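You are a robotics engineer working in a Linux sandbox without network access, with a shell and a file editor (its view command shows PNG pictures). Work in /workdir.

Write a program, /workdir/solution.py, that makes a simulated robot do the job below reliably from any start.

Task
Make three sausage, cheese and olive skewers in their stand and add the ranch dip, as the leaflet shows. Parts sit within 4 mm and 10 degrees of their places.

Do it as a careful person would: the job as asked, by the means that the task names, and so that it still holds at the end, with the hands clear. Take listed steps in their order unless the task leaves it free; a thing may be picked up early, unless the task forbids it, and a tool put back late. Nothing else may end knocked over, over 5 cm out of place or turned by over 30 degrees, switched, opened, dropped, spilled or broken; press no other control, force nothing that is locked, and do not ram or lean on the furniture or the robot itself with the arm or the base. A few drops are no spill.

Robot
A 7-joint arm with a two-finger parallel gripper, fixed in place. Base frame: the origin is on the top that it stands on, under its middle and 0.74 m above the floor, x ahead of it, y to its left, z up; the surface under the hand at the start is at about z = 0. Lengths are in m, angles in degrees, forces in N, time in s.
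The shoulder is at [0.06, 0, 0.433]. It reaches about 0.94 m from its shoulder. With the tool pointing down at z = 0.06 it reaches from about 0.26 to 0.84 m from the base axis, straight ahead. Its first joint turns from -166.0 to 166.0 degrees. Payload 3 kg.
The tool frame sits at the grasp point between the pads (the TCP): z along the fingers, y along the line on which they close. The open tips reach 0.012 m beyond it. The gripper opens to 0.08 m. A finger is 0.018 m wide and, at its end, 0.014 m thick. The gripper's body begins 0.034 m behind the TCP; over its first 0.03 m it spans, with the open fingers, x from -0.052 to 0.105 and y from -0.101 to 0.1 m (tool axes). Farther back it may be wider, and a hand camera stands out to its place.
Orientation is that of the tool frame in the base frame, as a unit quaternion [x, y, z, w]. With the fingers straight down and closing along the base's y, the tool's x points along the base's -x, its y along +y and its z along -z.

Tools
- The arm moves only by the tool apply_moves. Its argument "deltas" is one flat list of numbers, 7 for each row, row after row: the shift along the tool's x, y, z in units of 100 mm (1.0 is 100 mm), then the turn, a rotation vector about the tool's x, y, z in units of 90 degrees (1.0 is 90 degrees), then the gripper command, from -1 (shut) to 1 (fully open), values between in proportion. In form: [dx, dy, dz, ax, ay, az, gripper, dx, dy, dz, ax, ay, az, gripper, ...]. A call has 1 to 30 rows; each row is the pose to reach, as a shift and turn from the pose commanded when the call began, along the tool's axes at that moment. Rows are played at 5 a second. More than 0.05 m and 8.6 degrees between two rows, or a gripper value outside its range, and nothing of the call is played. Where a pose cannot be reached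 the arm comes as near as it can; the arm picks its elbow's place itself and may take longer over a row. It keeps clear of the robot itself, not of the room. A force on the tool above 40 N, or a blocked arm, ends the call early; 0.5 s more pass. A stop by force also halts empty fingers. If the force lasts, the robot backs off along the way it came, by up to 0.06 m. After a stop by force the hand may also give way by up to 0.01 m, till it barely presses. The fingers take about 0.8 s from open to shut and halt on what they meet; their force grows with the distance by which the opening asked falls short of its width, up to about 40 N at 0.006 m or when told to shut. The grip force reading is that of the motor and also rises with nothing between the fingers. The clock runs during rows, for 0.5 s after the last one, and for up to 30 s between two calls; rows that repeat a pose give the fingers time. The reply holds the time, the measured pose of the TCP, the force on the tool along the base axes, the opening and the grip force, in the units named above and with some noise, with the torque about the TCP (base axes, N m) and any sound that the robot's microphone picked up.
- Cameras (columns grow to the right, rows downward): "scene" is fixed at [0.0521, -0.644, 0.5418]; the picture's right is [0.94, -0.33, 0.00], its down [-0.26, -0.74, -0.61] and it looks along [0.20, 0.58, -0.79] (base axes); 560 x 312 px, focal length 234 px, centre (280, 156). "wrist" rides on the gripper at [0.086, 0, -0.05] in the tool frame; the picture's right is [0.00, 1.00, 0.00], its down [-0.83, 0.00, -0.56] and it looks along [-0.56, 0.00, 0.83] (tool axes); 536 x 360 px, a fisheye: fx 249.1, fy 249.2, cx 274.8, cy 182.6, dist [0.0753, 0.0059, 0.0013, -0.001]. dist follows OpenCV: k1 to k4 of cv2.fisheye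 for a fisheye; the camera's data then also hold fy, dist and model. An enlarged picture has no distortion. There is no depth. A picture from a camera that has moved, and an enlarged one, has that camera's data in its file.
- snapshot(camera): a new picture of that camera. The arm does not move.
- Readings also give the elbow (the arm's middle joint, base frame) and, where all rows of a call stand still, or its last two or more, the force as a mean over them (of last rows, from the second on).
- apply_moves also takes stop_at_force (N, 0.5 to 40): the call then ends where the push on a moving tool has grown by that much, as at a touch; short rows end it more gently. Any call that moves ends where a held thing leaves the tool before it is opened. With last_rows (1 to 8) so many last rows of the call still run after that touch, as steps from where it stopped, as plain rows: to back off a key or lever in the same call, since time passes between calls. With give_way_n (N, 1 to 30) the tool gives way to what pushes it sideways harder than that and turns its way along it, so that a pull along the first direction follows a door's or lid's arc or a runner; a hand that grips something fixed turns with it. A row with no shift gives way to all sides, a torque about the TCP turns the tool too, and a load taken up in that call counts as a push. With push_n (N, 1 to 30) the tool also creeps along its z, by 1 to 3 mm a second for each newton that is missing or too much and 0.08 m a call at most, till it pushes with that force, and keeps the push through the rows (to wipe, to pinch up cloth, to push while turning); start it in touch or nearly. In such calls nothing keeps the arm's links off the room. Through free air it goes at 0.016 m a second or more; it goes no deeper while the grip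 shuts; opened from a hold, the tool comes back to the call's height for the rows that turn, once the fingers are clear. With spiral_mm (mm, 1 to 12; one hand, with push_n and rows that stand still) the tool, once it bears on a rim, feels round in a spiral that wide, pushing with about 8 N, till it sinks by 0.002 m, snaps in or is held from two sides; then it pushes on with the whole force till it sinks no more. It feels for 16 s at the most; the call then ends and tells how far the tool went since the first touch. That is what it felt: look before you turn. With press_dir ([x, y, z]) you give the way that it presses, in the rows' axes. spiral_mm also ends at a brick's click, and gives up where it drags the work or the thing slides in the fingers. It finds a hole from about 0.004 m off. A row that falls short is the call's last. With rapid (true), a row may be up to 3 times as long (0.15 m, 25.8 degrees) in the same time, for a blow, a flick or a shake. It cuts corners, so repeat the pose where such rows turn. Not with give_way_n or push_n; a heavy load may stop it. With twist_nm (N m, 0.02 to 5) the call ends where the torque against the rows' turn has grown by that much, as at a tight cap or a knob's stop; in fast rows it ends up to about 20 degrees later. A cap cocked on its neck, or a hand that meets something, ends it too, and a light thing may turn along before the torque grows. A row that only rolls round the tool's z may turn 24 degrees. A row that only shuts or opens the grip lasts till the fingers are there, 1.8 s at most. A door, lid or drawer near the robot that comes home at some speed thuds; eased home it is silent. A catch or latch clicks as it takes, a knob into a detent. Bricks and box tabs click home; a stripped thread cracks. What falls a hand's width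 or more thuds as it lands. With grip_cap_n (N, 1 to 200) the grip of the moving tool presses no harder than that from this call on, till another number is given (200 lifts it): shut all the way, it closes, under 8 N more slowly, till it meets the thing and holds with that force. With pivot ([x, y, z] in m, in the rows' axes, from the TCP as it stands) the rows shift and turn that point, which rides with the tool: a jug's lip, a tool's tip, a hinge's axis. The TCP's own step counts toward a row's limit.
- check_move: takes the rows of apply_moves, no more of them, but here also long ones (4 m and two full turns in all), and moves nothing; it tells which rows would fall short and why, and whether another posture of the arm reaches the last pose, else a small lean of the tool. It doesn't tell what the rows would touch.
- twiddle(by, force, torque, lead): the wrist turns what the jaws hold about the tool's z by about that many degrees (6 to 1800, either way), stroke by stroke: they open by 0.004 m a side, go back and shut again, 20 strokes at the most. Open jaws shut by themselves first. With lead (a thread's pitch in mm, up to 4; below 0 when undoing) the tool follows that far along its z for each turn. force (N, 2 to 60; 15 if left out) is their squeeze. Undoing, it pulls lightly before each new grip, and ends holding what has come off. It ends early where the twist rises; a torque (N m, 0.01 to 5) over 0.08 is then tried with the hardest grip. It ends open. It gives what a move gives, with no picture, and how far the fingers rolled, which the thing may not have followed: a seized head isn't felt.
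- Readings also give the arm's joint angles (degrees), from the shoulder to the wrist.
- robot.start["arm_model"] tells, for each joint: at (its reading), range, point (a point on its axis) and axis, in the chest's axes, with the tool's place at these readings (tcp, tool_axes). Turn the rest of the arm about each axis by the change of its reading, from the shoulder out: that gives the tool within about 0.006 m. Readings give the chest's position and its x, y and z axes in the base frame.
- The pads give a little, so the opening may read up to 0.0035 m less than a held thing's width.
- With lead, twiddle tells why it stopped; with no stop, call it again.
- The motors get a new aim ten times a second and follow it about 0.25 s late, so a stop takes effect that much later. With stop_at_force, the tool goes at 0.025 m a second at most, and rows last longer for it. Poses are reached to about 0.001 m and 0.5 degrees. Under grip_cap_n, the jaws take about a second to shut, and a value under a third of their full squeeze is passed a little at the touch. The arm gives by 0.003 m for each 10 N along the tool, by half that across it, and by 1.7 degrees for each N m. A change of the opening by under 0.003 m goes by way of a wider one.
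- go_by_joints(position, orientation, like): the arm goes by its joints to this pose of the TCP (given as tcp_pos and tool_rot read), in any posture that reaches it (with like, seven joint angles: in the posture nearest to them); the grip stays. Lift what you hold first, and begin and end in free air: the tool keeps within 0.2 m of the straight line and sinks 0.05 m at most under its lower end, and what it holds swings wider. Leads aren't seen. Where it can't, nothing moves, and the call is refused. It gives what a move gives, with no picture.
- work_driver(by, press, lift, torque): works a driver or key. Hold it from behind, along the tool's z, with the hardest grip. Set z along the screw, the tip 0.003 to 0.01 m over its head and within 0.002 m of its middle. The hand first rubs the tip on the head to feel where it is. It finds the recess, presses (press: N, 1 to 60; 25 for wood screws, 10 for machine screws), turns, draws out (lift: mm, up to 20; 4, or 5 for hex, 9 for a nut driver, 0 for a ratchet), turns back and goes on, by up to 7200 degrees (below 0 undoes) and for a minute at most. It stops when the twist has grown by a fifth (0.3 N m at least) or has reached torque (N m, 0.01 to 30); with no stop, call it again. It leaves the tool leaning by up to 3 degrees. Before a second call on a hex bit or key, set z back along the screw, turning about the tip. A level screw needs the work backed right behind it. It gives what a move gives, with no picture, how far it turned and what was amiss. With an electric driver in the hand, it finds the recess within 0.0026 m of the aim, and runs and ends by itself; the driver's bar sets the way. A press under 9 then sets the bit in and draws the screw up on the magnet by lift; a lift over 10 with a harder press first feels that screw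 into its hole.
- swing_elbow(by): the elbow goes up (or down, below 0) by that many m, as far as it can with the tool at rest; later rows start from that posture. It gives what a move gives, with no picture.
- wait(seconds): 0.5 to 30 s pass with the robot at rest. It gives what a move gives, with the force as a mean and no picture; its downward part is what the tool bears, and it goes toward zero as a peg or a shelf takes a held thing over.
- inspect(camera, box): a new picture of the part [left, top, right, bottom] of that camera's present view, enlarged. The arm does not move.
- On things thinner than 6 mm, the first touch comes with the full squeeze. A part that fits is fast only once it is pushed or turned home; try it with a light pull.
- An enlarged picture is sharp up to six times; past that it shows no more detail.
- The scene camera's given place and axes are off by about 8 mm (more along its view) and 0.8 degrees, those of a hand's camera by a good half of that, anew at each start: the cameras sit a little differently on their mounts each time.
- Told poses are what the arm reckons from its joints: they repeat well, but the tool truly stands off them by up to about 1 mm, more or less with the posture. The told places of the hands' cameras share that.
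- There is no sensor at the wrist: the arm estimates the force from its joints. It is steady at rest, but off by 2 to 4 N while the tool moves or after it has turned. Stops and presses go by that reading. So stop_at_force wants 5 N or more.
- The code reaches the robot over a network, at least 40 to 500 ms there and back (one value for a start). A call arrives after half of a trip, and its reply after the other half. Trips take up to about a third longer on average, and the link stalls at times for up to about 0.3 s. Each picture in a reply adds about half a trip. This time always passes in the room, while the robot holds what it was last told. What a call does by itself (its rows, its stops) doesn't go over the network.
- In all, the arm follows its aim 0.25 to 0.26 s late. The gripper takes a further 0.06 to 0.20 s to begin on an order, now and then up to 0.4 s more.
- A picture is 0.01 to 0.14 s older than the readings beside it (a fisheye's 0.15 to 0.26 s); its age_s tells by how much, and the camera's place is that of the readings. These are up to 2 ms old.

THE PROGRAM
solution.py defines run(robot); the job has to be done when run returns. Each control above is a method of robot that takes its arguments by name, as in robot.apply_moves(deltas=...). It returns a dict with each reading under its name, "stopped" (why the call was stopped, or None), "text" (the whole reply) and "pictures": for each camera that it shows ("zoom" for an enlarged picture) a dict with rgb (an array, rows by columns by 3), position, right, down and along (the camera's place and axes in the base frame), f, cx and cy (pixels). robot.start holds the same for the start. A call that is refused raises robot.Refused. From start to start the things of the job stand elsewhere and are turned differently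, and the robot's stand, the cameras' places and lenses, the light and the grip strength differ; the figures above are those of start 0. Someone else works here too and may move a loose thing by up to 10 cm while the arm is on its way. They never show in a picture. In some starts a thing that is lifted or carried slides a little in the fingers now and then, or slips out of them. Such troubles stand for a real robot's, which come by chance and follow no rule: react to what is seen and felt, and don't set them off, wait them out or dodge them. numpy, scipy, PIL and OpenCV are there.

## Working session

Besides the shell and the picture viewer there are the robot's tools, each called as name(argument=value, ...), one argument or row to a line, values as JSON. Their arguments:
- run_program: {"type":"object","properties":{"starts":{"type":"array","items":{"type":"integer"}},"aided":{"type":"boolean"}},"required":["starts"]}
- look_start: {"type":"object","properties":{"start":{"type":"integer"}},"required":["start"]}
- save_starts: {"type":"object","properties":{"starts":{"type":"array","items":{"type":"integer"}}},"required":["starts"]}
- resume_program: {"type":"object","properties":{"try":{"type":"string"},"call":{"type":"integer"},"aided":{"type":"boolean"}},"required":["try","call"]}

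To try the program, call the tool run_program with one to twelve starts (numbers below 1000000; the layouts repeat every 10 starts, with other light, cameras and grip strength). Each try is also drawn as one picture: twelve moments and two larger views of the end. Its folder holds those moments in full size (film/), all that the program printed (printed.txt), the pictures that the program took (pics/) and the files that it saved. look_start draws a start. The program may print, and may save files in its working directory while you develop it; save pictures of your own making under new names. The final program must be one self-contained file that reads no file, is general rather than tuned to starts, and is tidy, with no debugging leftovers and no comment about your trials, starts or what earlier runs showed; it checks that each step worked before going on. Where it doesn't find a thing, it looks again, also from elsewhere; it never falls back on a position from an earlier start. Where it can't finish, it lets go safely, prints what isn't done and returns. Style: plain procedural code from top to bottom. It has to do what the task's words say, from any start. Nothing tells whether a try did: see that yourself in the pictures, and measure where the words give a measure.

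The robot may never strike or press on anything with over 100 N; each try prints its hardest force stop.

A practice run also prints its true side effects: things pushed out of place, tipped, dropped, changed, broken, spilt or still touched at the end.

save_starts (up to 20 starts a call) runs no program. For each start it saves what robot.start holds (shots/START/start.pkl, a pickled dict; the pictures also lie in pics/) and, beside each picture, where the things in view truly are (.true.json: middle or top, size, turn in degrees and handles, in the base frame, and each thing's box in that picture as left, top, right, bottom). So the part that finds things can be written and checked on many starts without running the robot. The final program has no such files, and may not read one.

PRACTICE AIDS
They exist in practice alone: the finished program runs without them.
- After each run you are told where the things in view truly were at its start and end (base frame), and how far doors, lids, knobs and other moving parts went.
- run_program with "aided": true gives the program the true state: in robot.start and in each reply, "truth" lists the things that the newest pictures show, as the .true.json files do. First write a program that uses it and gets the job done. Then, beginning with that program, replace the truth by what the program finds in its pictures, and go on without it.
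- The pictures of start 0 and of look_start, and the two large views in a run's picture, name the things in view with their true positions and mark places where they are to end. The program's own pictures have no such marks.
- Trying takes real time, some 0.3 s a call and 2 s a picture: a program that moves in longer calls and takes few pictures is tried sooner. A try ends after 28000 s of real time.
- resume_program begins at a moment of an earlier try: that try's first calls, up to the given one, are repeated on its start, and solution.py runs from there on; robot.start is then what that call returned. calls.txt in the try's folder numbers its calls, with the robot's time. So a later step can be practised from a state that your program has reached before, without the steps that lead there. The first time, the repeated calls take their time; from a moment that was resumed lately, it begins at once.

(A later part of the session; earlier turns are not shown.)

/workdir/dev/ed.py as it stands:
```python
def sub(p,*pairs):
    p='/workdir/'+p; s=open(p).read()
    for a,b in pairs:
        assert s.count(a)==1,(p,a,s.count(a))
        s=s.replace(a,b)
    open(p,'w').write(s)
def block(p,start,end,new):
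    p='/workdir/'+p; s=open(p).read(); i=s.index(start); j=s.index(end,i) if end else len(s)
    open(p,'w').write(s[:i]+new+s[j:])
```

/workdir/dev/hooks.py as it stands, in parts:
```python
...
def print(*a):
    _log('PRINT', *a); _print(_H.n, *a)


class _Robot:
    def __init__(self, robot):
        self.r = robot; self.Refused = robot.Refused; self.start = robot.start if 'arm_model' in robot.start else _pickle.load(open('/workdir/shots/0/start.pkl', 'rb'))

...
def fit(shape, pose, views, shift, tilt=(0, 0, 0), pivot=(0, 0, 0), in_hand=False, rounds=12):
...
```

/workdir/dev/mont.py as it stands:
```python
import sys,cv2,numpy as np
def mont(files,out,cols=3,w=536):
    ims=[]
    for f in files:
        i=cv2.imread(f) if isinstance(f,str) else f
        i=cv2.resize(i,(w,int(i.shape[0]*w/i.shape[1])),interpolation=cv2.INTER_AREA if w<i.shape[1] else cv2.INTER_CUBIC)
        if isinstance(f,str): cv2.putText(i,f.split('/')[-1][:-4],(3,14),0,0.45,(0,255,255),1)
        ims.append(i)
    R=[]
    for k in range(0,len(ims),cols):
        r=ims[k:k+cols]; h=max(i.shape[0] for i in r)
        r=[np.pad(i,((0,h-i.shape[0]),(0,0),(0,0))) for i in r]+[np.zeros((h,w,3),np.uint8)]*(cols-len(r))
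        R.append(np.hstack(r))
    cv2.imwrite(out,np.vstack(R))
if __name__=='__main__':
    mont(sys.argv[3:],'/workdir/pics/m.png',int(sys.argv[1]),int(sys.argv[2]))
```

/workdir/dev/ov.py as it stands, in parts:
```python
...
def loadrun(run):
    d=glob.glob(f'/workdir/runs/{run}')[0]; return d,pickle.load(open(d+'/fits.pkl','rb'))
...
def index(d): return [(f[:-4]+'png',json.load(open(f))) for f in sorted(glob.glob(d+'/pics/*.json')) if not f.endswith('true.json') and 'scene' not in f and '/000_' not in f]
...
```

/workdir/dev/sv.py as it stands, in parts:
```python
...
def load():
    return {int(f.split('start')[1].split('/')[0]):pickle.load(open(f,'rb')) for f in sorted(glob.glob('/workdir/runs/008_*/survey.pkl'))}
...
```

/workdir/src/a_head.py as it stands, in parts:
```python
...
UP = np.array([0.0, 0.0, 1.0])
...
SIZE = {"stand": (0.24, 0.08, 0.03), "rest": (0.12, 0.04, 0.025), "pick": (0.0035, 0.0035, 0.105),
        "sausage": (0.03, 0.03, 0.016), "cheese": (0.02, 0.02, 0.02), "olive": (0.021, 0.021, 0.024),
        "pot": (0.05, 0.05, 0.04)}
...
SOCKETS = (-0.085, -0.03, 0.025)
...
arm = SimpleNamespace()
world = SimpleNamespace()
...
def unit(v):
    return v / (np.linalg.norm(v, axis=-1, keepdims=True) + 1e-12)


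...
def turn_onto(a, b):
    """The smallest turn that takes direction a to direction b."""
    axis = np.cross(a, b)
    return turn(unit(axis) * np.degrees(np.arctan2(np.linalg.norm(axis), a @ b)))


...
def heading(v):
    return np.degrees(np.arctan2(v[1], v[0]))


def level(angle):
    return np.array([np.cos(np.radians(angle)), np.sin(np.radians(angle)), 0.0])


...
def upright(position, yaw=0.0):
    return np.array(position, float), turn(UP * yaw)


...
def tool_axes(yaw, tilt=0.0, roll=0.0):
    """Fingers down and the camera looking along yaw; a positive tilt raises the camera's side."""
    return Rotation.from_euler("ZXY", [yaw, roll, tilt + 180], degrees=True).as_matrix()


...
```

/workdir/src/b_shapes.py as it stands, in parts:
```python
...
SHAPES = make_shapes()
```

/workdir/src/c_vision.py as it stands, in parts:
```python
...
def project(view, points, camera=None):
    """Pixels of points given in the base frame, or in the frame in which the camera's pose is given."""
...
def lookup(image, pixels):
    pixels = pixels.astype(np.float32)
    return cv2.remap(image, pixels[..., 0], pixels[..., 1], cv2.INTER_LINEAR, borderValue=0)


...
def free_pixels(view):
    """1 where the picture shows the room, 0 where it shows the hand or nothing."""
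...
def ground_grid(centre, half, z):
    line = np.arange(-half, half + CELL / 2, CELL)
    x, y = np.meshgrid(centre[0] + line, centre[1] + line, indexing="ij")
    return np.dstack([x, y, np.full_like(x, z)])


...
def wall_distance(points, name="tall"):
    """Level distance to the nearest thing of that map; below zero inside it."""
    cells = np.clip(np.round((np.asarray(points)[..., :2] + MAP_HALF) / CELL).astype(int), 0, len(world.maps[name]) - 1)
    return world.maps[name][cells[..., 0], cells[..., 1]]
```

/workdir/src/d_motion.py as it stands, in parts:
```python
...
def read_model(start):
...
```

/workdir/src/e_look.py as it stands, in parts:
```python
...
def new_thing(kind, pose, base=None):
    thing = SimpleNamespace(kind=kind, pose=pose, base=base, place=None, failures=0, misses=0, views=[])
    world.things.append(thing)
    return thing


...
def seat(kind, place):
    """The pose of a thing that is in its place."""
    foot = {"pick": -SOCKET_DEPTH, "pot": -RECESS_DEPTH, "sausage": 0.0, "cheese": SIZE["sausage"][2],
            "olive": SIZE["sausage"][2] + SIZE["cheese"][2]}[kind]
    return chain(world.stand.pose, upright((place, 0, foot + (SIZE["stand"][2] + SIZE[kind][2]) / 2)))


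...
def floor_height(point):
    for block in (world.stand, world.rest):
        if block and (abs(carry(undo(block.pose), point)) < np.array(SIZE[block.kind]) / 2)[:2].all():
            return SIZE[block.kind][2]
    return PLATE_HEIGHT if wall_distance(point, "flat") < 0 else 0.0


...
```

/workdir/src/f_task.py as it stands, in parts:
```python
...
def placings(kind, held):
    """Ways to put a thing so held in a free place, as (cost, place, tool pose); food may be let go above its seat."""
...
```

run_program(
  starts=[0,2,3,4,6,9],
  aided=true,
)

```text
start 0: the program ran to its end; ended at 265 s after 127 calls; force stops 0; side effects: none; picture: runs/016_start0/film.png
truly, at the start (base frame, m): skewer stand middle [0.335, -0.388, 0.015], turned -177.0 degrees; sausage slice middle [0.065, -0.387, 0.008], turned 5.0 degrees; cheese cube middle [0.41, -0.269, 0.01], turned -85.0 degrees; green olive middle [0.335, -0.586, 0.012], turned 163.0 degrees; steel pick middle [0.155, -0.249, 0.058], turned -82.0 degrees; sausage slice middle [0.373, -0.107, 0.015], turned 78.0 degrees; cheese cube middle [0.106, -0.452, 0.01], turned 40.0 degrees; green olive middle [0.135, -0.175, 0.012], turned -4.0 degrees; steel pick middle [0.16, -0.289, 0.058], turned -82.0 degrees; sausage slice middle [0.436, -0.144, 0.008], turned -41.0 degrees; cheese cube middle [0.281, -0.194, 0.01], turned -26.0 degrees; green olive middle [0.286, -0.277, 0.012], turned 100.0 degrees; steel pick middle [0.166, -0.328, 0.058], turned -82.0 degrees; ranch pot middle [0.18, -0.564, 0.02], turned 29.0 degrees; narrow tasting plate middle [0.34, -0.512, 0.004], turned -90.0 degrees; skewer leaflet middle [0.576, -0.305, 0.133], turned -92.0 degrees
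truly, at the end (base frame, m): skewer stand middle [0.335, -0.388, 0.015], turned -177.0 degrees; sausage slice middle [0.065, -0.387, 0.008], turned 5.0 degrees; cheese cube middle [0.41, -0.269, 0.01], turned -85.0 degrees; green olive middle [0.335, -0.586, 0.012], turned 163.0 degrees; steel pick middle [0.41, -0.377, 0.032], turned -95.0 degrees; sausage slice middle [0.373, -0.107, 0.015], turned 78.0 degrees; cheese cube middle [0.106, -0.452, 0.01], turned 40.0 degrees; green olive middle [0.135, -0.175, 0.012], turned -4.0 degrees; steel pick middle [0.188, -0.382, 0.002], turned -27.0 degrees; sausage slice middle [0.436, -0.144, 0.008], turned -41.0 degrees; cheese cube middle [0.281, -0.194, 0.01], turned -26.0 degrees; green olive middle [0.286, -0.277, 0.012], turned 100.0 degrees; steel pick middle [0.269, -0.409, 0.031], turned -19.0 degrees; ranch pot middle [0.18, -0.564, 0.02], turned 29.0 degrees; skewer leaflet middle [0.576, -0.305, 0.133], turned -92.0 degrees; narrow tasting plate middle [0.34, -0.512, 0.004], turned -90.0 degrees
52 the pick left the fingers
66 [ 0.281 -0.374  0.01 ] [((0.269, -0.409, 0.031), -19.0, 65)]
83 the pick left the fingers
97 [ 0.253 -0.347  0.01 ] [((0.188, -0.382, 0.002), -27.0, 90), ((0.269, -0.409, 0.031), -19.0, 65)]
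114 the pick left the fingers
127 [ 0.397 -0.38   0.01 ] [((0.188, -0.382, 0.002), -27.0, 90), ((0.269, -0.409, 0.031), -19.0, 65), ((0.41, -0.377, 0.032), -95.0, 90)]

start 2: the program ran to its end; ended at 237 s after 125 calls; force stops 0; side effects: none; picture: runs/016_start2/film.png
truly, at the start (base frame, m): skewer stand middle [0.387, -0.317, 0.015], turned -90.0 degrees; sausage slice middle [0.14, -0.171, 0.008], turned 16.0 degrees; cheese cube middle [0.295, -0.351, 0.01], turned -64.0 degrees; green olive middle [0.128, -0.312, 0.012], turned 88.0 degrees; steel pick middle [0.195, -0.274, 0.058], turned -97.0 degrees; sausage slice middle [0.251, -0.111, 0.015], turned -129.0 degrees; cheese cube middle [0.256, -0.434, 0.01], turned 72.0 degrees; green olive middle [0.434, -0.48, 0.019], turned -174.0 degrees; steel pick middle [0.19, -0.313, 0.058], turned -97.0 degrees; sausage slice middle [0.293, -0.279, 0.008], turned -5.0 degrees; cheese cube middle [0.267, -0.163, 0.017], turned -176.0 degrees; green olive middle [0.393, -0.459, 0.01], turned 3.0 degrees; steel pick middle [0.185, -0.353, 0.058], turned -97.0 degrees; ranch pot middle [0.273, -0.601, 0.02], turned -125.0 degrees; skewer leaflet middle [0.57, -0.297, 0.133], turned -92.0 degrees; pick rest middle [0.192, -0.313, 0.013], turned -97.0 degrees
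truly, at the end (base frame, m): skewer stand middle [0.387, -0.317, 0.015], turned -90.0 degrees; sausage slice middle [0.14, -0.171, 0.008], turned 16.0 degrees; cheese cube middle [0.295, -0.351, 0.01], turned -64.0 degrees; green olive middle [0.128, -0.312, 0.012], turned 88.0 degrees; steel pick middle [0.242, -0.33, 0.004], turned -11.0 degrees; sausage slice middle [0.251, -0.111, 0.015], turned -129.0 degrees; cheese cube middle [0.256, -0.434, 0.01], turned 72.0 degrees; green olive middle [0.434, -0.48, 0.019], turned -174.0 degrees; steel pick middle [0.32, -0.336, 0.002], turned 5.0 degrees; sausage slice middle [0.292, -0.278, 0.008], turned -5.0 degrees; cheese cube middle [0.267, -0.163, 0.017], turned -176.0 degrees; green olive middle [0.393, -0.459, 0.01], turned 3.0 degrees; steel pick middle [0.265, -0.34, 0.002], turned -68.0 degrees; ranch pot middle [0.273, -0.601, 0.02], turned -125.0 degrees; pick rest middle [0.192, -0.314, 0.013], turned -97.0 degrees; long tasting plate middle [0.335, -0.106, 0.004], turned -79.0 degrees
52 the pick left the fingers
65 [ 0.242 -0.336  0.01 ] [((0.265, -0.34, 0.002), -68.0, 90)]
82 the pick left the fingers
94 [ 0.336 -0.268  0.01 ] [((0.265, -0.34, 0.002), -68.0, 90), ((0.32, -0.336, 0.002), 5.0, 90)]
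112 the pick left the fingers
125 [ 0.283 -0.271  0.01 ] [((0.242, -0.33, 0.004), -11.0, 87), ((0.265, -0.34, 0.002), -68.0, 90), ((0.32, -0.336, 0.002), 5.0, 90)]

start 3: the program ran to its end; ended at 270 s after 123 calls; force stops 0; side effects: none; picture: runs/016_start3/film.png
truly, at the start (base frame, m): skewer stand middle [0.441, 0.045, 0.015], turned 50.0 degrees; sausage slice middle [0.241, 0.024, 0.015], turned -77.0 degrees; cheese cube middle [0.544, -0.059, 0.01], turned -79.0 degrees; green olive middle [0.482, -0.336, 0.012], turned -126.0 degrees; steel pick middle [0.291, -0.098, 0.058], turned -30.0 degrees; sausage slice middle [0.42, 0.185, 0.008], turned -148.0 degrees; cheese cube middle [0.566, -0.018, 0.01], turned -168.0 degrees; green olive middle [0.499, -0.014, 0.012], turned -146.0 degrees; steel pick middle [0.325, -0.118, 0.058], turned -30.0 degrees; sausage slice middle [0.376, 0.13, 0.015], turned 158.0 degrees; cheese cube middle [0.283, 0.089, 0.017], turned 100.0 degrees; green olive middle [0.507, -0.106, 0.012], turned 168.0 degrees; steel pick middle [0.36, -0.138, 0.058], turned -30.0 degrees; ranch pot middle [0.354, -0.254, 0.02], turned 26.0 degrees; skewer leaflet middle [0.639, 0.186, 0.133], turned -45.0 degrees; long tasting plate middle [0.289, 0.087, 0.004], turned -53.0 degrees
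truly, at the end (base frame, m): skewer stand middle [0.441, 0.045, 0.015], turned 50.0 degrees; sausage slice middle [0.241, 0.024, 0.015], turned -77.0 degrees; cheese cube middle [0.544, -0.059, 0.01], turned -79.0 degrees; green olive middle [0.482, -0.336, 0.012], turned -126.0 degrees; steel pick middle [0.352, -0.054, 0.025], turned -24.0 degrees; sausage slice middle [0.42, 0.185, 0.008], turned -148.0 degrees; cheese cube middle [0.566, -0.018, 0.01], turned -168.0 degrees; green olive middle [0.499, -0.014, 0.012], turned -146.0 degrees; steel pick middle [0.42, 0.013, 0.032], turned -42.0 degrees; sausage slice middle [0.376, 0.13, 0.015], turned 158.0 degrees; cheese cube middle [0.283, 0.089, 0.017], turned 100.0 degrees; green olive middle [0.507, -0.106, 0.012], turned 168.0 degrees; steel pick middle [0.334, -0.064, 0.002], turned 27.0 degrees; ranch pot middle [0.354, -0.254, 0.02], turned 26.0 degrees; pick rest middle [0.326, -0.116, 0.013], turned -30.0 degrees; long tasting plate middle [0.289, 0.087, 0.004], turned -53.0 degrees
52 the pick left the fingers
65 [ 0.384 -0.053  0.01 ] [((0.334, -0.064, 0.002), 27.0, 90)]
82 the pick left the fingers
94 [ 0.388 -0.019  0.01 ] [((0.334, -0.064, 0.002), 27.0, 90), ((0.42, 0.013, 0.032), -42.0, 90)]
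111 the pick left the fingers
123 [ 0.388 -0.019  0.01 ] [((0.334, -0.064, 0.002), 27.0, 90), ((0.352, -0.054, 0.025), -24.0, 63), ((0.42, 0.013, 0.032), -42.0, 90)]

start 4: the program ran to its end; ended at 274 s after 123 calls; force stops 0; side effects: none; picture: runs/016_start4/film.png
truly, at the start (base frame, m): skewer stand middle [0.338, -0.334, 0.015], turned -97.0 degrees; sausage slice middle [0.097, -0.293, 0.008], turned 157.0 degrees; cheese cube middle [0.442, -0.09, 0.01], turned 36.0 degrees; green olive middle [0.203, -0.468, 0.012], turned 146.0 degrees; steel pick middle [0.164, -0.247, 0.058], turned -90.0 degrees; sausage slice middle [0.43, -0.23, 0.008], turned -98.0 degrees; cheese cube middle [0.442, -0.377, 0.01], turned 145.0 degrees; green olive middle [0.23, -0.281, 0.012], turned -120.0 degrees; steel pick middle [0.164, -0.287, 0.058], turned -90.0 degrees; sausage slice middle [0.261, -0.105, 0.015], turned 169.0 degrees; cheese cube middle [0.185, -0.174, 0.017], turned -155.0 degrees; green olive middle [0.391, -0.611, 0.012], turned -167.0 degrees; steel pick middle [0.164, -0.327, 0.058], turned -90.0 degrees; ranch pot middle [0.14, -0.557, 0.02], turned -168.0 degrees; skewer leaflet middle [0.583, -0.306, 0.133], turned -90.0 degrees; narrow tasting plate middle [0.34, -0.512, 0.004], turned -90.0 degrees
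truly, at the end (base frame, m): skewer stand middle [0.338, -0.334, 0.015], turned -97.0 degrees; sausage slice middle [0.097, -0.293, 0.008], turned 157.0 degrees; cheese cube middle [0.442, -0.09, 0.01], turned 36.0 degrees; green olive middle [0.203, -0.468, 0.012], turned 146.0 degrees; steel pick middle [0.245, -0.236, 0.002], turned -51.0 degrees; sausage slice middle [0.43, -0.23, 0.008], turned -98.0 degrees; cheese cube middle [0.442, -0.377, 0.01], turned 145.0 degrees; green olive middle [0.23, -0.281, 0.012], turned -120.0 degrees; steel pick middle [0.369, -0.266, 0.032], turned -89.0 degrees; sausage slice middle [0.261, -0.105, 0.015], turned 169.0 degrees; cheese cube middle [0.185, -0.174, 0.017], turned -155.0 degrees; green olive middle [0.391, -0.611, 0.012], turned -167.0 degrees; steel pick middle [0.267, -0.328, 0.018], turned -56.0 degrees; ranch pot middle [0.14, -0.557, 0.02], turned -168.0 degrees; pick rest middle [0.166, -0.286, 0.013], turned -90.0 degrees; long tasting plate middle [0.262, -0.116, 0.004], turned -88.0 degrees
52 the pick left the fingers
65 [ 0.318 -0.273  0.01 ] [((0.268, -0.328, 0.018), -57.0, 71)]
82 the pick left the fingers
94 [ 0.35  -0.251  0.01 ] [((0.267, -0.328, 0.018), -56.0, 71), ((0.369, -0.266, 0.032), -89.0, 90)]
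111 the pick left the fingers
123 [ 0.263 -0.264  0.01 ] [((0.245, -0.236, 0.002), -51.0, 90), ((0.267, -0.328, 0.018), -56.0, 71), ((0.369, -0.266, 0.032), -89.0, 90)]

start 6: the program crashed; ended at 84 s after 33 calls; force stops 0; side effects: none; picture: runs/016_start6/film.png
truly, at the start (base frame, m): skewer stand middle [0.237, 0.26, 0.015], turned -178.0 degrees; sausage slice middle [0.047, 0.26, 0.015], turned 67.0 degrees; cheese cube middle [0.233, 0.029, 0.01], turned 1.0 degrees; green olive middle [0.505, 0.371, 0.012], turned -115.0 degrees; steel pick middle [0.249, 0.156, 0.058], turned 8.0 degrees; sausage slice middle [0.304, 0.438, 0.008], turned -40.0 degrees; cheese cube middle [0.224, 0.366, 0.01], turned -78.0 degrees; green olive middle [0.286, 0.376, 0.012], turned 171.0 degrees; steel pick middle [0.289, 0.161, 0.058], turned 8.0 degrees; sausage slice middle [0.161, 0.391, 0.008], turned 20.0 degrees; green olive middle [0.503, 0.269, 0.012], turned 106.0 degrees; steel pick middle [0.328, 0.167, 0.058], turned 8.0 degrees; ranch pot middle [0.316, 0.04, 0.02], turned -69.0 degrees; skewer leaflet middle [0.22, 0.584, 0.133], turned 0.0 degrees; narrow tasting plate middle [0.412, 0.34, 0.004], turned 0.0 degrees; pick rest middle [0.288, 0.163, 0.013], turned 8.0 degrees
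truly, at the end (base frame, m): skewer stand middle [0.237, 0.26, 0.015], turned -178.0 degrees; sausage slice middle [0.047, 0.26, 0.015], turned 67.0 degrees; cheese cube middle [0.233, 0.029, 0.01], turned 1.0 degrees; green olive middle [0.505, 0.371, 0.012], turned -115.0 degrees; steel pick middle [0.249, 0.156, 0.058], turned 8.0 degrees; sausage slice middle [0.304, 0.438, 0.008], turned -40.0 degrees; cheese cube middle [0.224, 0.366, 0.01], turned -78.0 degrees; green olive middle [0.286, 0.376, 0.012], turned 171.0 degrees; steel pick middle [0.289, 0.161, 0.058], turned 8.0 degrees; sausage slice middle [0.161, 0.391, 0.008], turned 20.0 degrees; cheese cube middle [-0.043, 0.434, 0.01], turned 5.0 degrees; green olive middle [0.503, 0.269, 0.012], turned 106.0 degrees; steel pick middle [0.328, 0.167, 0.058], turned 8.0 degrees; ranch pot middle [0.316, 0.04, 0.02], turned -69.0 degrees; pick rest middle [0.288, 0.163, 0.013], turned 8.0 degrees; narrow tasting plate middle [0.412, 0.34, 0.004], turned 0.0 degrees
Traceback (most recent call last):
  File "solution.py", line 1549, in run
    _run0(_Robot(robot))
    ~~~~~^^^^^^^^^^^^^^^
  File "solution.py", line 1580, in _run0
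    begin(robot); prepare(); _DROP.always = True
                  ~~~~~~~^^
  File "solution.py", line 1530, in g
    out = f(*a, **k)
  File "solution.py", line 1398, in prepare
    if calibrate():
       ~~~~~~~~~^^
  File "solution.py", line 1530, in g
    out = f(*a, **k)
  File "solution.py", line 904, in calibrate
    look_at(world.stand.pose[0], distance, yaw, tilt)
    ~~~~~~~^^^^^^^^^^^^^^^^^^^^^^^^^^^^^^^^^^^^^^^^^^
  File "solution.py", line 802, in look_at
    if reach_margin(pose) > 0.01 and gaps(pose, max(arm.gap, arm.opening), points, arm.load is not None)[:-1].min() > 0.025 and travel(pose):
                                                                                                                                ~~~~~~^^^^^^
  File "solution.py", line 749, in travel
    go(*path, step=0.025 if arm.load else 0.04)
    ~~^^^^^^^^^^^^^^^^^^^^^^^^^^^^^^^^^^^^^^^^^
  File "solution.py", line 685, in go
    raise Trouble(f"the hand did not get where it should ({stopped or 'out of reach'})")
<run_path>.Trouble: the hand did not get where it should (stopped in row 7: the arm was blocked (arm near the robot's body); the commanded pose is now the measured one)

start 9: the program ran to its end; ended at 229 s after 122 calls; force stops 0; side effects: none; picture: runs/016_start9/film.png
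truly, at the start (base frame, m): skewer stand middle [-0.009, -0.389, 0.015], turned 118.0 degrees; sausage slice middle [0.345, -0.109, 0.015], turned 134.0 degrees; cheese cube middle [0.279, -0.352, 0.01], turned -13.0 degrees; green olive middle [0.358, -0.378, 0.012], turned -88.0 degrees; sausage slice middle [0.381, -0.278, 0.008], turned -156.0 degrees; cheese cube middle [0.303, -0.411, 0.01], turned -10.0 degrees; sausage slice middle [0.433, -0.169, 0.008], turned 28.0 degrees; cheese cube middle [0.446, -0.311, 0.01], turned -21.0 degrees; green olive middle [0.285, -0.548, 0.019], turned -134.0 degrees; ranch pot middle [0.387, -0.668, 0.02], turned -176.0 degrees; skewer leaflet middle [0.584, -0.32, 0.133], turned -90.0 degrees; long tasting plate middle [0.283, -0.135, 0.004], turned -93.0 degrees; brass thumb screw middle [0.395, 0.025, 0.024], turned 90.0 degrees; lifting knob middle [0.335, 0.025, 0.023], turned 90.0 degrees; lever pad middle [0.275, 0.025, 0.015], turned 90.0 degrees; pick rest middle [0.156, -0.307, 0.013], turned -75.0 degrees
truly, at the end (base frame, m): skewer stand middle [-0.009, -0.389, 0.015], turned 118.0 degrees; sausage slice middle [0.345, -0.109, 0.015], turned 134.0 degrees; cheese cube middle [0.279, -0.352, 0.01], turned -13.0 degrees; green olive middle [0.358, -0.378, 0.012], turned -88.0 degrees; steel pick middle [0.103, -0.366, 0.002], turned -30.0 degrees; sausage slice middle [0.381, -0.278, 0.008], turned -156.0 degrees; cheese cube middle [0.303, -0.411, 0.01], turned -10.0 degrees; green olive middle [0.226, -0.49, 0.019], turned -2.0 degrees; steel pick middle [0.089, -0.448, 0.023], turned -2.0 degrees; sausage slice middle [0.433, -0.169, 0.008], turned 28.0 degrees; cheese cube middle [0.446, -0.311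, 0.01], turned -21.0 degrees; green olive middle [0.285, -0.548, 0.019], turned -134.0 degrees; steel pick middle [0.104, -0.443, 0.019], turned -107.0 degrees; ranch pot middle [0.387, -0.668, 0.02], turned -176.0 degrees; pick rest middle [0.155, -0.308, 0.013], turned -74.0 degrees; narrow tasting plate middle [0.279, -0.51, 0.004], turned -110.0 degrees
52 the pick left the fingers
65 [ 0.054 -0.451  0.01 ] [((0.102, -0.442, 0.019), -107.0, 70)]
81 the pick left the fingers
94 [ 0.031 -0.464  0.01 ] [((0.089, -0.448, 0.023), -2.0, 66), ((0.104, -0.443, 0.019), -107.0, 70)]
110 the pick left the fingers
122 [ 0.115 -0.351  0.01 ] [((0.089, -0.448, 0.023), -2.0, 66), ((0.103, -0.366, 0.002), -30.0, 90), ((0.104, -0.443, 0.019), -107.0, 70)]
```

```bash
cd /workdir && cat runs/016_start6/log.txt | cut -c1-260; tail -8 runs/016_start6/calls.txt; python3 - <<'EOF'
import pickle,sys,cv2,numpy as np
sys.path.insert(0,'dev')
from mont import mont
ims=[]
for s in (0,2,3,4,9):
    D=pickle.load(open(f'runs/016_start{s}/drops.pkl','rb'))
    for v in D['data'][2]['views'][:3]: ims.append(v['rgb'][...,::-1].copy())
mont(ims[:12],'pics/m.png',3,536)
EOF
```

```text
[33 84s]   stop: stopped in row 7: the arm was blocked (arm near the robot's body); the [0.2356, 0.2682, 0.1943] F [-0.9, 1.7, -2.7] gap 0.08
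[33 84s] cpu 29 joints [-74.2, 4.9, 124.0, 166.8, -76.6, 17.4, -57.4]
26 69.5 s check_move
27 74.2 s apply_moves
28 74.6 s inspect
29 75.9 s check_move
30 79.9 s apply_moves
31 80.3 s inspect
32 81.4 s check_move
33 83.5 s apply_moves
```

View /workdir/pics/m.png

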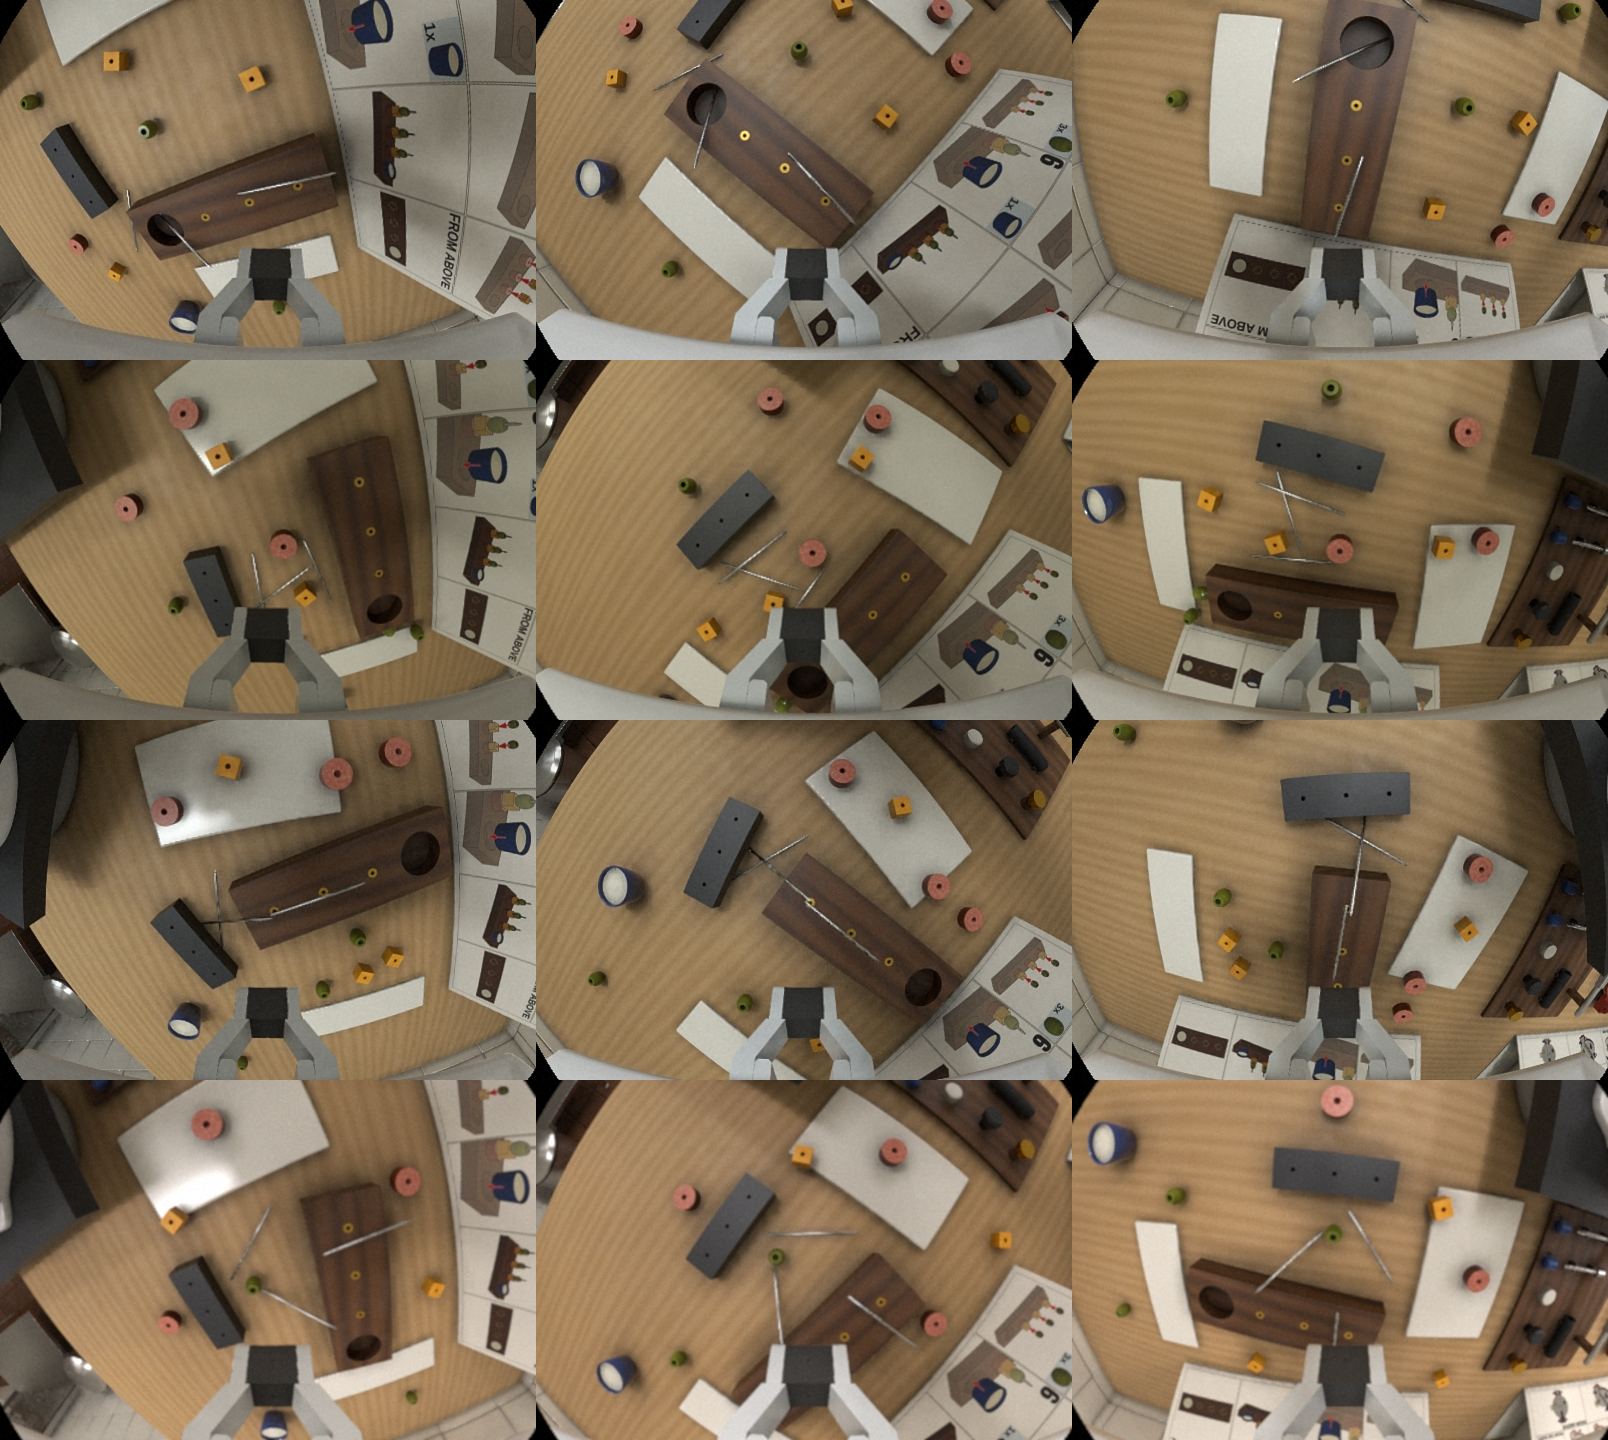

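```bash
cd /workdir && cat > dev/t10.py <<'EOF'
import sys,time
sys.path.insert(0,'/workdir/dev')
from ov import *

def ridges(view):
    """How much each pixel stands out from both sides of a thin line through it (0 to 1)."""
    r, g, b = cv2.split(np.sqrt(view["rgb"].astype(np.float32) + 4))
    image = cv2.GaussianBlur(np.dstack([(r + g + b) / 3, r - g, 1.5 * ((r + g) / 2 - b)]), (0, 0), 0.6)
    grid, best = np.dstack(np.indices(r.shape)[::-1]), 0
    for angle in range(0, 180, 15):
        along, across = level(angle)[:2], 3.5 * level(angle + 90)[:2]
        left, right = image - lookup(image, grid - across), image - lookup(image, grid + across)
        ridge = np.sqrt(np.maximum((left * right).sum(2), 0)) - 0.35 * np.linalg.norm(left - right, axis=2)
        best = np.maximum(best, np.median([lookup(ridge, grid + step * along) for step in range(-8, 9, 2)], axis=0))
    return np.tanh(best) * free_pixels(view)


def spot_picks(views, centre, half):
    """Likely poses of a fallen pick: straight rows of points that most of the views show on thin lines."""
    lines, found = [ridges(view) for view in views], []

    def score(points):
        return np.sort([lookup(line, project(view, points)) for view, line in zip(views, lines)], axis=0)[-3:-1].mean(0)

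    grid = np.vstack([ground_grid(centre, half, z) for z in np.arange(0.002, 0.07, 0.003)])
    grid_score = score(grid) * (wall_distance(grid) > 0) * (wall_distance(grid, "low") > 0)
    points = grid.reshape(-1, 3)[np.argsort(-grid_score.ravel())[:1500]]
    a, b = world.random.choice(points, (2, 100000))
    keep = (abs(np.linalg.norm(b - a, axis=1) - 0.07) < 0.03) & (abs(unit(b - a)[:, 2]) < 0.75)
    middles, axes = (a + b)[keep] / 2, unit(b - a)[keep]
    rows = middles[:, None] + axes[:, None] * np.linspace(-0.0525, 0.0525, 22)[:, None]
    merit = np.sqrt(score(rows)).mean(1)
    for k in np.argsort(-merit)[:2000]:
        if all(np.linalg.norm(np.cross(middles[k] - pose[0], pose[1][:, 2])) > 0.01 or abs(axes[k] @ pose[1][:, 2]) < 0.95 for pose,_ in found):
            found.append(((middles[k], turn_onto(UP, axes[k])),merit[k]))
    return found[:6]

if __name__=='__main__':
  ims=[]
  for s in (0,2,3,4,9):
    d,P=loadrun(f'016_start{s}'); D=pickle.load(open(d+'/drops.pkl','rb'))
    arm.mount,arm.slack,world.maps=D['mount'],0.0012,{k:v.astype(float) for k,v in P['maps'].items()}
    for n,E in enumerate(D['data']):
        V=E['views']; t0=time.time()
        T={(tuple(t['centre']),t['yaw'],t['tilt']) for v in V for t in v['truth'] if t['name']=='steel pick' and t['tilt']>10}
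        F=spot_picks(V,E['spot'],0.17); out=[]
        for pose,m in F:
            p2,sup=fit(SHAPES['pick'],pose,V,0.003,(3,3,0))
            e=min(np.linalg.norm(pose[0]-t[0]) for t in T); e2=min(np.linalg.norm(p2[0]-t[0]) for t in T)
            out.append(f'{m:.2f}/{sup:.2f} e{e*1000:.0f}>{e2*1000:.0f}')
        print(s,n,len(T),' | '.join(out),round(time.time()-t0,1))
    ims.append(cv2.cvtColor((ridges(V[1])*255).astype(np.uint8),cv2.COLOR_GRAY2BGR))
  mont(ims,'pics/m.png',3,536)
EOF
python3 dev/t10.py
```

```text
0 0 1 0.90/0.54 e6>3 | 0.69/0.40 e17>14 | 0.67/0.39 e14>11 | 0.65/0.32 e5>4 | 0.65/0.48 e6>4 | 0.64/0.37 e21>18 11.1
0 1 2 0.87/0.55 e4>6 | 0.85/0.59 e3>3 | 0.69/0.44 e13>11 | 0.67/0.45 e8>6 | 0.64/0.43 e13>8 | 0.62/0.38 e15>11 9.8Traceback (most recent call last):
  File "/workdir/dev/t10.py", line 46, in <module>
    F=spot_picks(V,E['spot'],0.17); out=[]
  File "/workdir/dev/t10.py", line 32, in spot_picks
    merit = np.sqrt(score(rows)).mean(1)
                    ~~~~~^^^^^^
  File "/workdir/dev/t10.py", line 23, in score
    return np.sort([lookup(line, project(view, points)) for view, line in zip(views, lines)], axis=0)[-3:-1].mean(0)
                    ~~~~~~^^^^^^^^^^^^^^^^^^^^^^^^^^^^^
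  File "<string>", line 274, in lookup
cv2.error: OpenCV(4.12.0) /io/opencv/modules/imgproc/src/imgwarp.cpp:1713: error: (-215:Assertion failed) dst.cols < SHRT_MAX && dst.rows < SHRT_MAX && src.cols < SHRT_MAX && src.rows < SHRT_MAX in function 'remap'
```

View /workdir/pics/m.png

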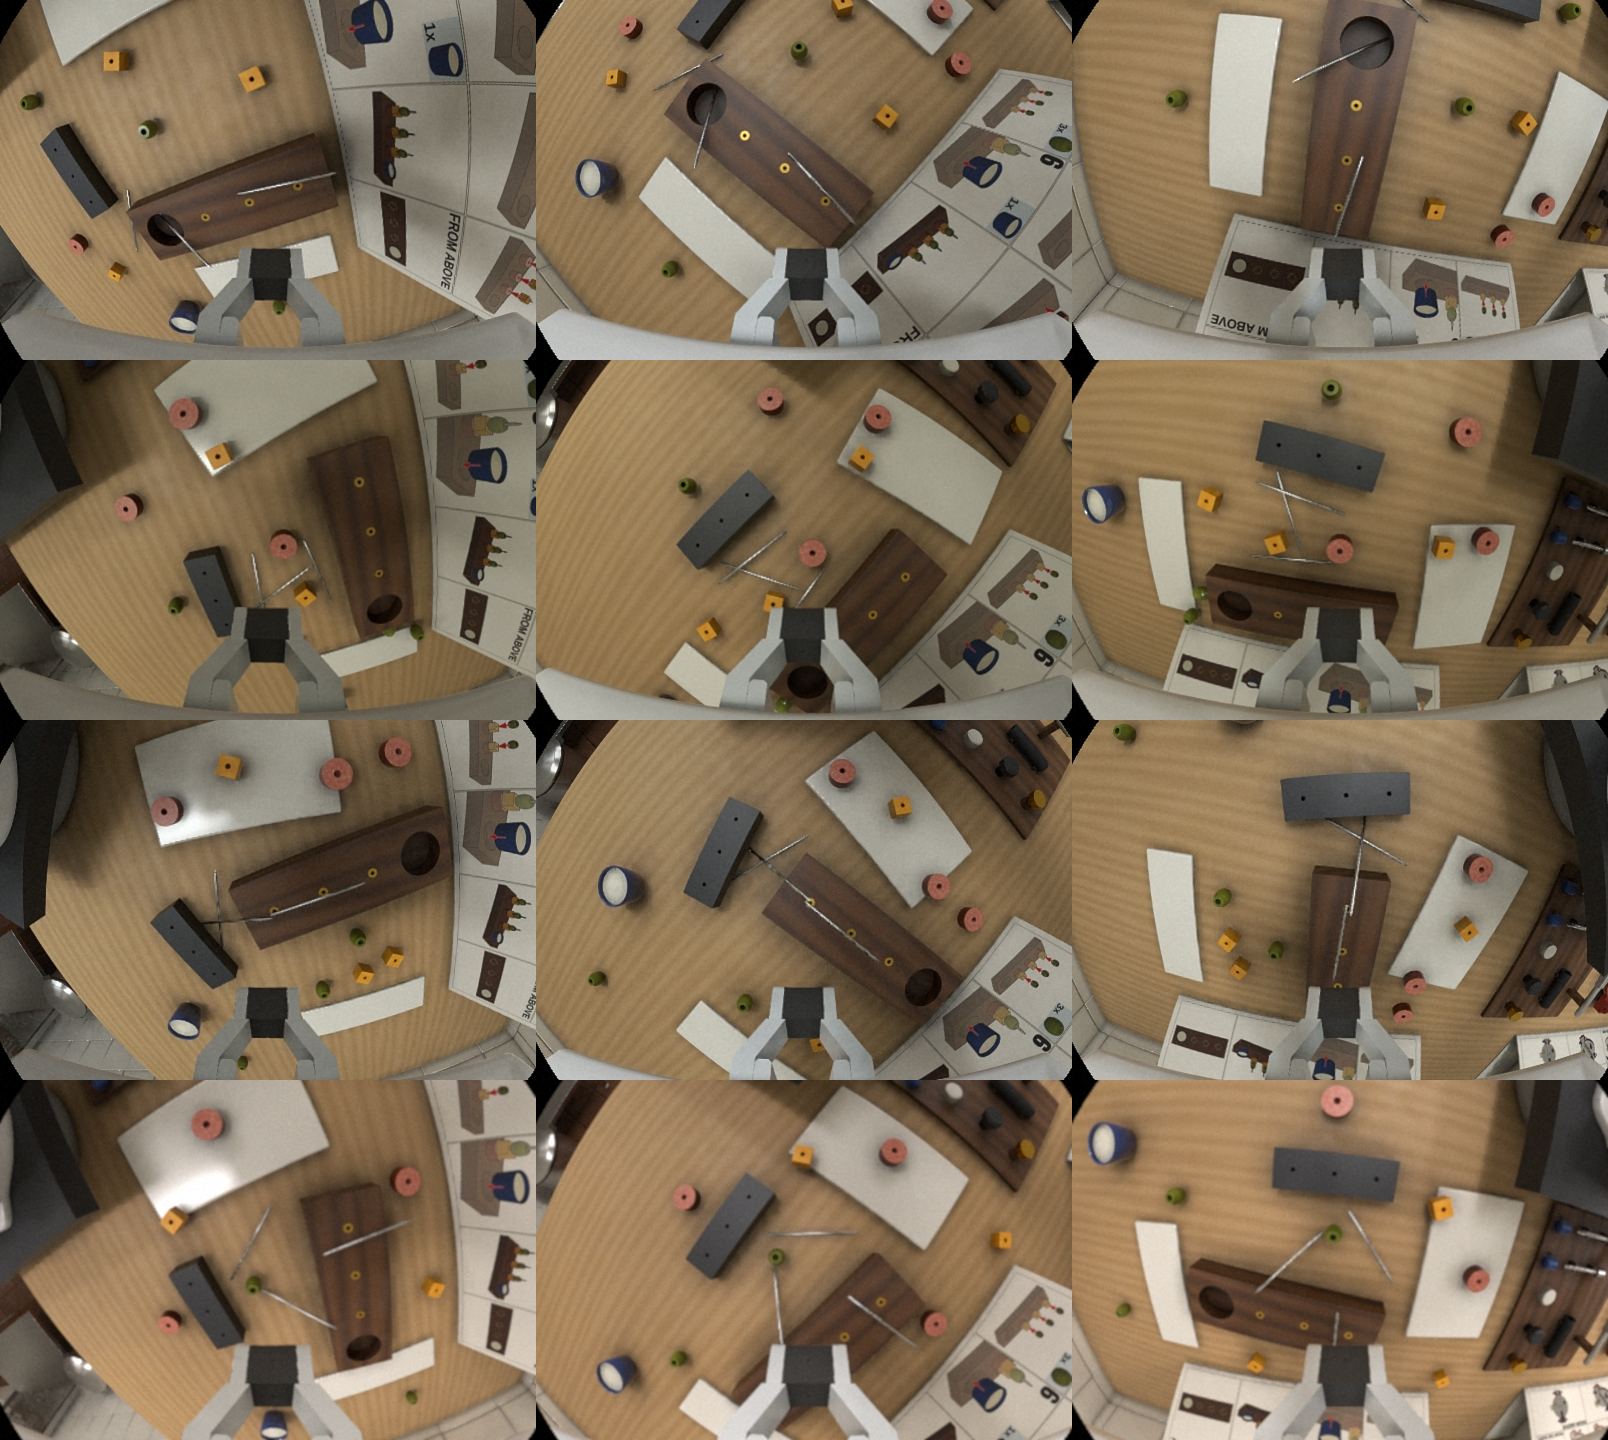

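```bash
cd /workdir && python3 - <<'EOF'
import sys; sys.path.insert(0,'dev')
from ed import *
sub('dev/t10.py',('(2, 100000)','(2, 30000)'),('abs(axes[k] @ pose[1][:, 2]) < 0.95','abs(axes[k] @ pose[1][:, 2]) < 0.7'),('> 0.01 or','> 0.03 or'),('return found[:6]','return found[:4]'),('np.argsort(-merit)[:2000]','np.argsort(-merit)[:4000]'))
EOF
python3 dev/t10.py
```

```text
0 0 1 0.88/0.54 e1>2 | 0.64/0.31 e4>4 | 0.47/0.21 e35>31 | 0.43/0.07 e28>27 8.1
0 1 2 0.86/0.59 e2>3 | 0.84/0.53 e9>3 | 0.60/0.30 e13>8 | 0.47/0.15 e34>39 7.4
0 2 3 0.97/0.67 e3>2 | 0.86/0.51 e8>7 | 0.66/0.31 e7>6 | 0.56/0.21 e14>11 7.6
2 0 1 0.84/0.56 e1>2 | 0.53/0.14 e170>168 | 0.51/0.21 e159>158 | 0.46/0.33 e27>23 7.4
2 1 2 0.89/0.57 e7>3 | 0.80/0.56 e3>2 | 0.73/0.36 e29>31 | 0.70/0.36 e29>26 7.1
2 2 3 0.90/0.63 e3>2 | 0.85/0.56 e3>4 | 0.75/0.54 e5>5 | 0.74/0.55 e21>20 7.1
3 0 1 0.74/0.48 e13>8 | 0.59/0.31 e115>116 | 0.54/0.37 e101>100 | 0.47/0.10 e99>99 7.0
3 1 2 0.95/0.66 e2>2 | 0.74/0.53 e11>8 | 0.68/0.23 e13>13 6.2
3 2 3 0.97/0.67 e7>2 | 0.78/0.51 e5>4 | 0.75/0.45 e20>16 7.0
4 0 1 0.90/0.61 e3>2 | 0.44/0.10 e93>97 | 0.41/0.14 e84>82 | 0.41/0.12 e147>150 6.8
4 1 2 0.93/0.65 e2>1 | 0.89/0.59 e3>1 | 0.58/0.40 e9>10 | 0.50/0.25 e31>24 7.3
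4 2 3 0.94/0.66 e2>1 | 0.94/0.62 e1>1 | 0.87/0.58 e3>1 | 0.69/0.39 e16>11 7.8
9 0 1 0.85/0.59 e2>1 | 0.59/0.39 e75>73 | 0.50/0.21 e64>61 | 0.44/0.21 e41>40 7.4
9 1 2 0.84/0.55 e7>8 | 0.60/0.45 e255>258 | 0.55/0.31 e6>3 | 0.50/0.36 e40>46 7.0
9 2 3 0.87/0.56 e4>2 | 0.87/0.62 e4>2 | 0.75/0.25 e22>21 6.5
```

```bash
cd /workdir && cat > dev/scene.py <<'EOF'
import sys,re
sys.path.insert(0,'/workdir/dev')
from ov import *
read_model(pickle.load(open('/workdir/shots/0/start.pkl','rb')))
RUNS={0:'016_start0',1:'015_start21',2:'016_start2',3:'015_start23',4:'015_start24',5:'015_start25',6:'015_start26',7:'015_start27',8:'015_start28',9:'015_start29'}
def scene(run):
    d,P=loadrun(run); world.maps={k:v.astype(float) for k,v in P['maps'].items()}; world.things=[]; arm.load=None; arm.mount=P['mount']; arm.slack=0.0012
    L=[l for l in open(d+'/log.txt') if ' things ' in l][0]; T=eval(L[L.index('things')+7:])
    world.stand=new_thing('stand',[f for f in P['fits'] if f['kind']=='stand'][11]['out'][0])
    world.stand.pose=upright(np.r_[world.stand.pose[0][:2],0.015],heading(world.stand.pose[1][:,0]))
    world.rest=new_thing('rest',[f for f in P['fits'] if f['kind']=='rest'][0]['out'][0])
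    for k,x,y in T:
        if k=='pick': new_thing(k,upright((x,y,0.0575)),world.rest)
        elif k not in('stand','rest'): new_thing(k,upright((x,y,SIZE[k][2]/2+floor_height(np.array([x,y,0])))))
    return d,P
EOF
cat > dev/t11.py <<'EOF'
from scene import *
import time
for lay,run in RUNS.items():
    scene(run); row=[]
    for last in SOCKETS:
        picks=[t for t in world.things if t.kind=='pick']
        for t,pl in zip(picks,[s for s in SOCKETS if s!=last]): t.pose,t.place=seat('pick',pl),pl
        arm.load=picks[2]; r=[]
        for t in (-30,-45,-55,-65,45,62,70):
            up=tool_axes(0,t)[2]; held=(np.array([0,0,0.006])-up*(0.0525-0.025),turn_onto(UP,up))
            W=list(placings('pick',held)); r.append(f'{W[0][0]:4.1f}' if W else '  - ')
        row.append(' '.join(r))
    print(lay,' | '.join(row))
EOF
cd dev && time python3 t11.py
```

```text
0  2.0  4.0  5.0  7.0  3.5  6.0   -  |  0.9  1.8  2.4  3.6  1.6  2.7  3.4 |  0.6  1.3  2.0  3.2  1.3  2.5  3.1
1  2.2   -    -    -   1.4  2.5  3.1 |  1.2   -    -    -   2.1   -    -  |  0.6  1.3  1.9  3.1  1.3  2.4  3.1
2  2.1   -    -    -   2.0  4.1   -  |  0.8   -    -    -    -    -    -  |  0.6  1.3  2.0  3.3  1.5  2.6  3.3
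3  0.6  1.3  2.0  3.2  1.4  2.5  3.1 |  1.0  1.6  2.3  3.6  1.5  2.6  3.2 |  0.9  1.6  2.3  4.4  1.5  2.6  3.3
4  2.2   -    -    -   1.5  2.9  3.6 |  0.9   -    -    -   2.1   -    -  |  0.6  1.3  1.9  3.1  1.3  2.4  3.1
5  2.2   -    -    -   1.4  2.5  3.1 |  1.2   -    -    -   2.1   -   5.5 |  0.6  1.3  2.1  4.6  1.3  2.5  3.1
6  0.6  1.3  1.9  3.1  1.3  2.4  3.1 |  1.2   -    -    -   1.6  3.1  4.0 |  2.3   -    -    -   1.3  2.8  3.5
7  2.2   -    -    -   1.4  2.5  3.1 |  1.2   -    -    -   2.1   -    -  |  0.6  1.3  1.9  3.7  1.3  2.4  3.1
8  2.2   -    -    -   1.4  2.7  3.1 |  0.9   -    -    -   2.1   -   5.5 |  0.6  1.3  2.0  3.7  1.3  2.4  3.1
9  0.8  1.5  2.2  3.5  1.3  2.4  3.1 |  1.0  2.2  2.8  4.2  1.9  2.8  3.4 |  0.6  1.5  3.2  5.3  1.4  2.6  3.8
real	0m16.212s
user	0m16.061s
sys	0m0.292s
```

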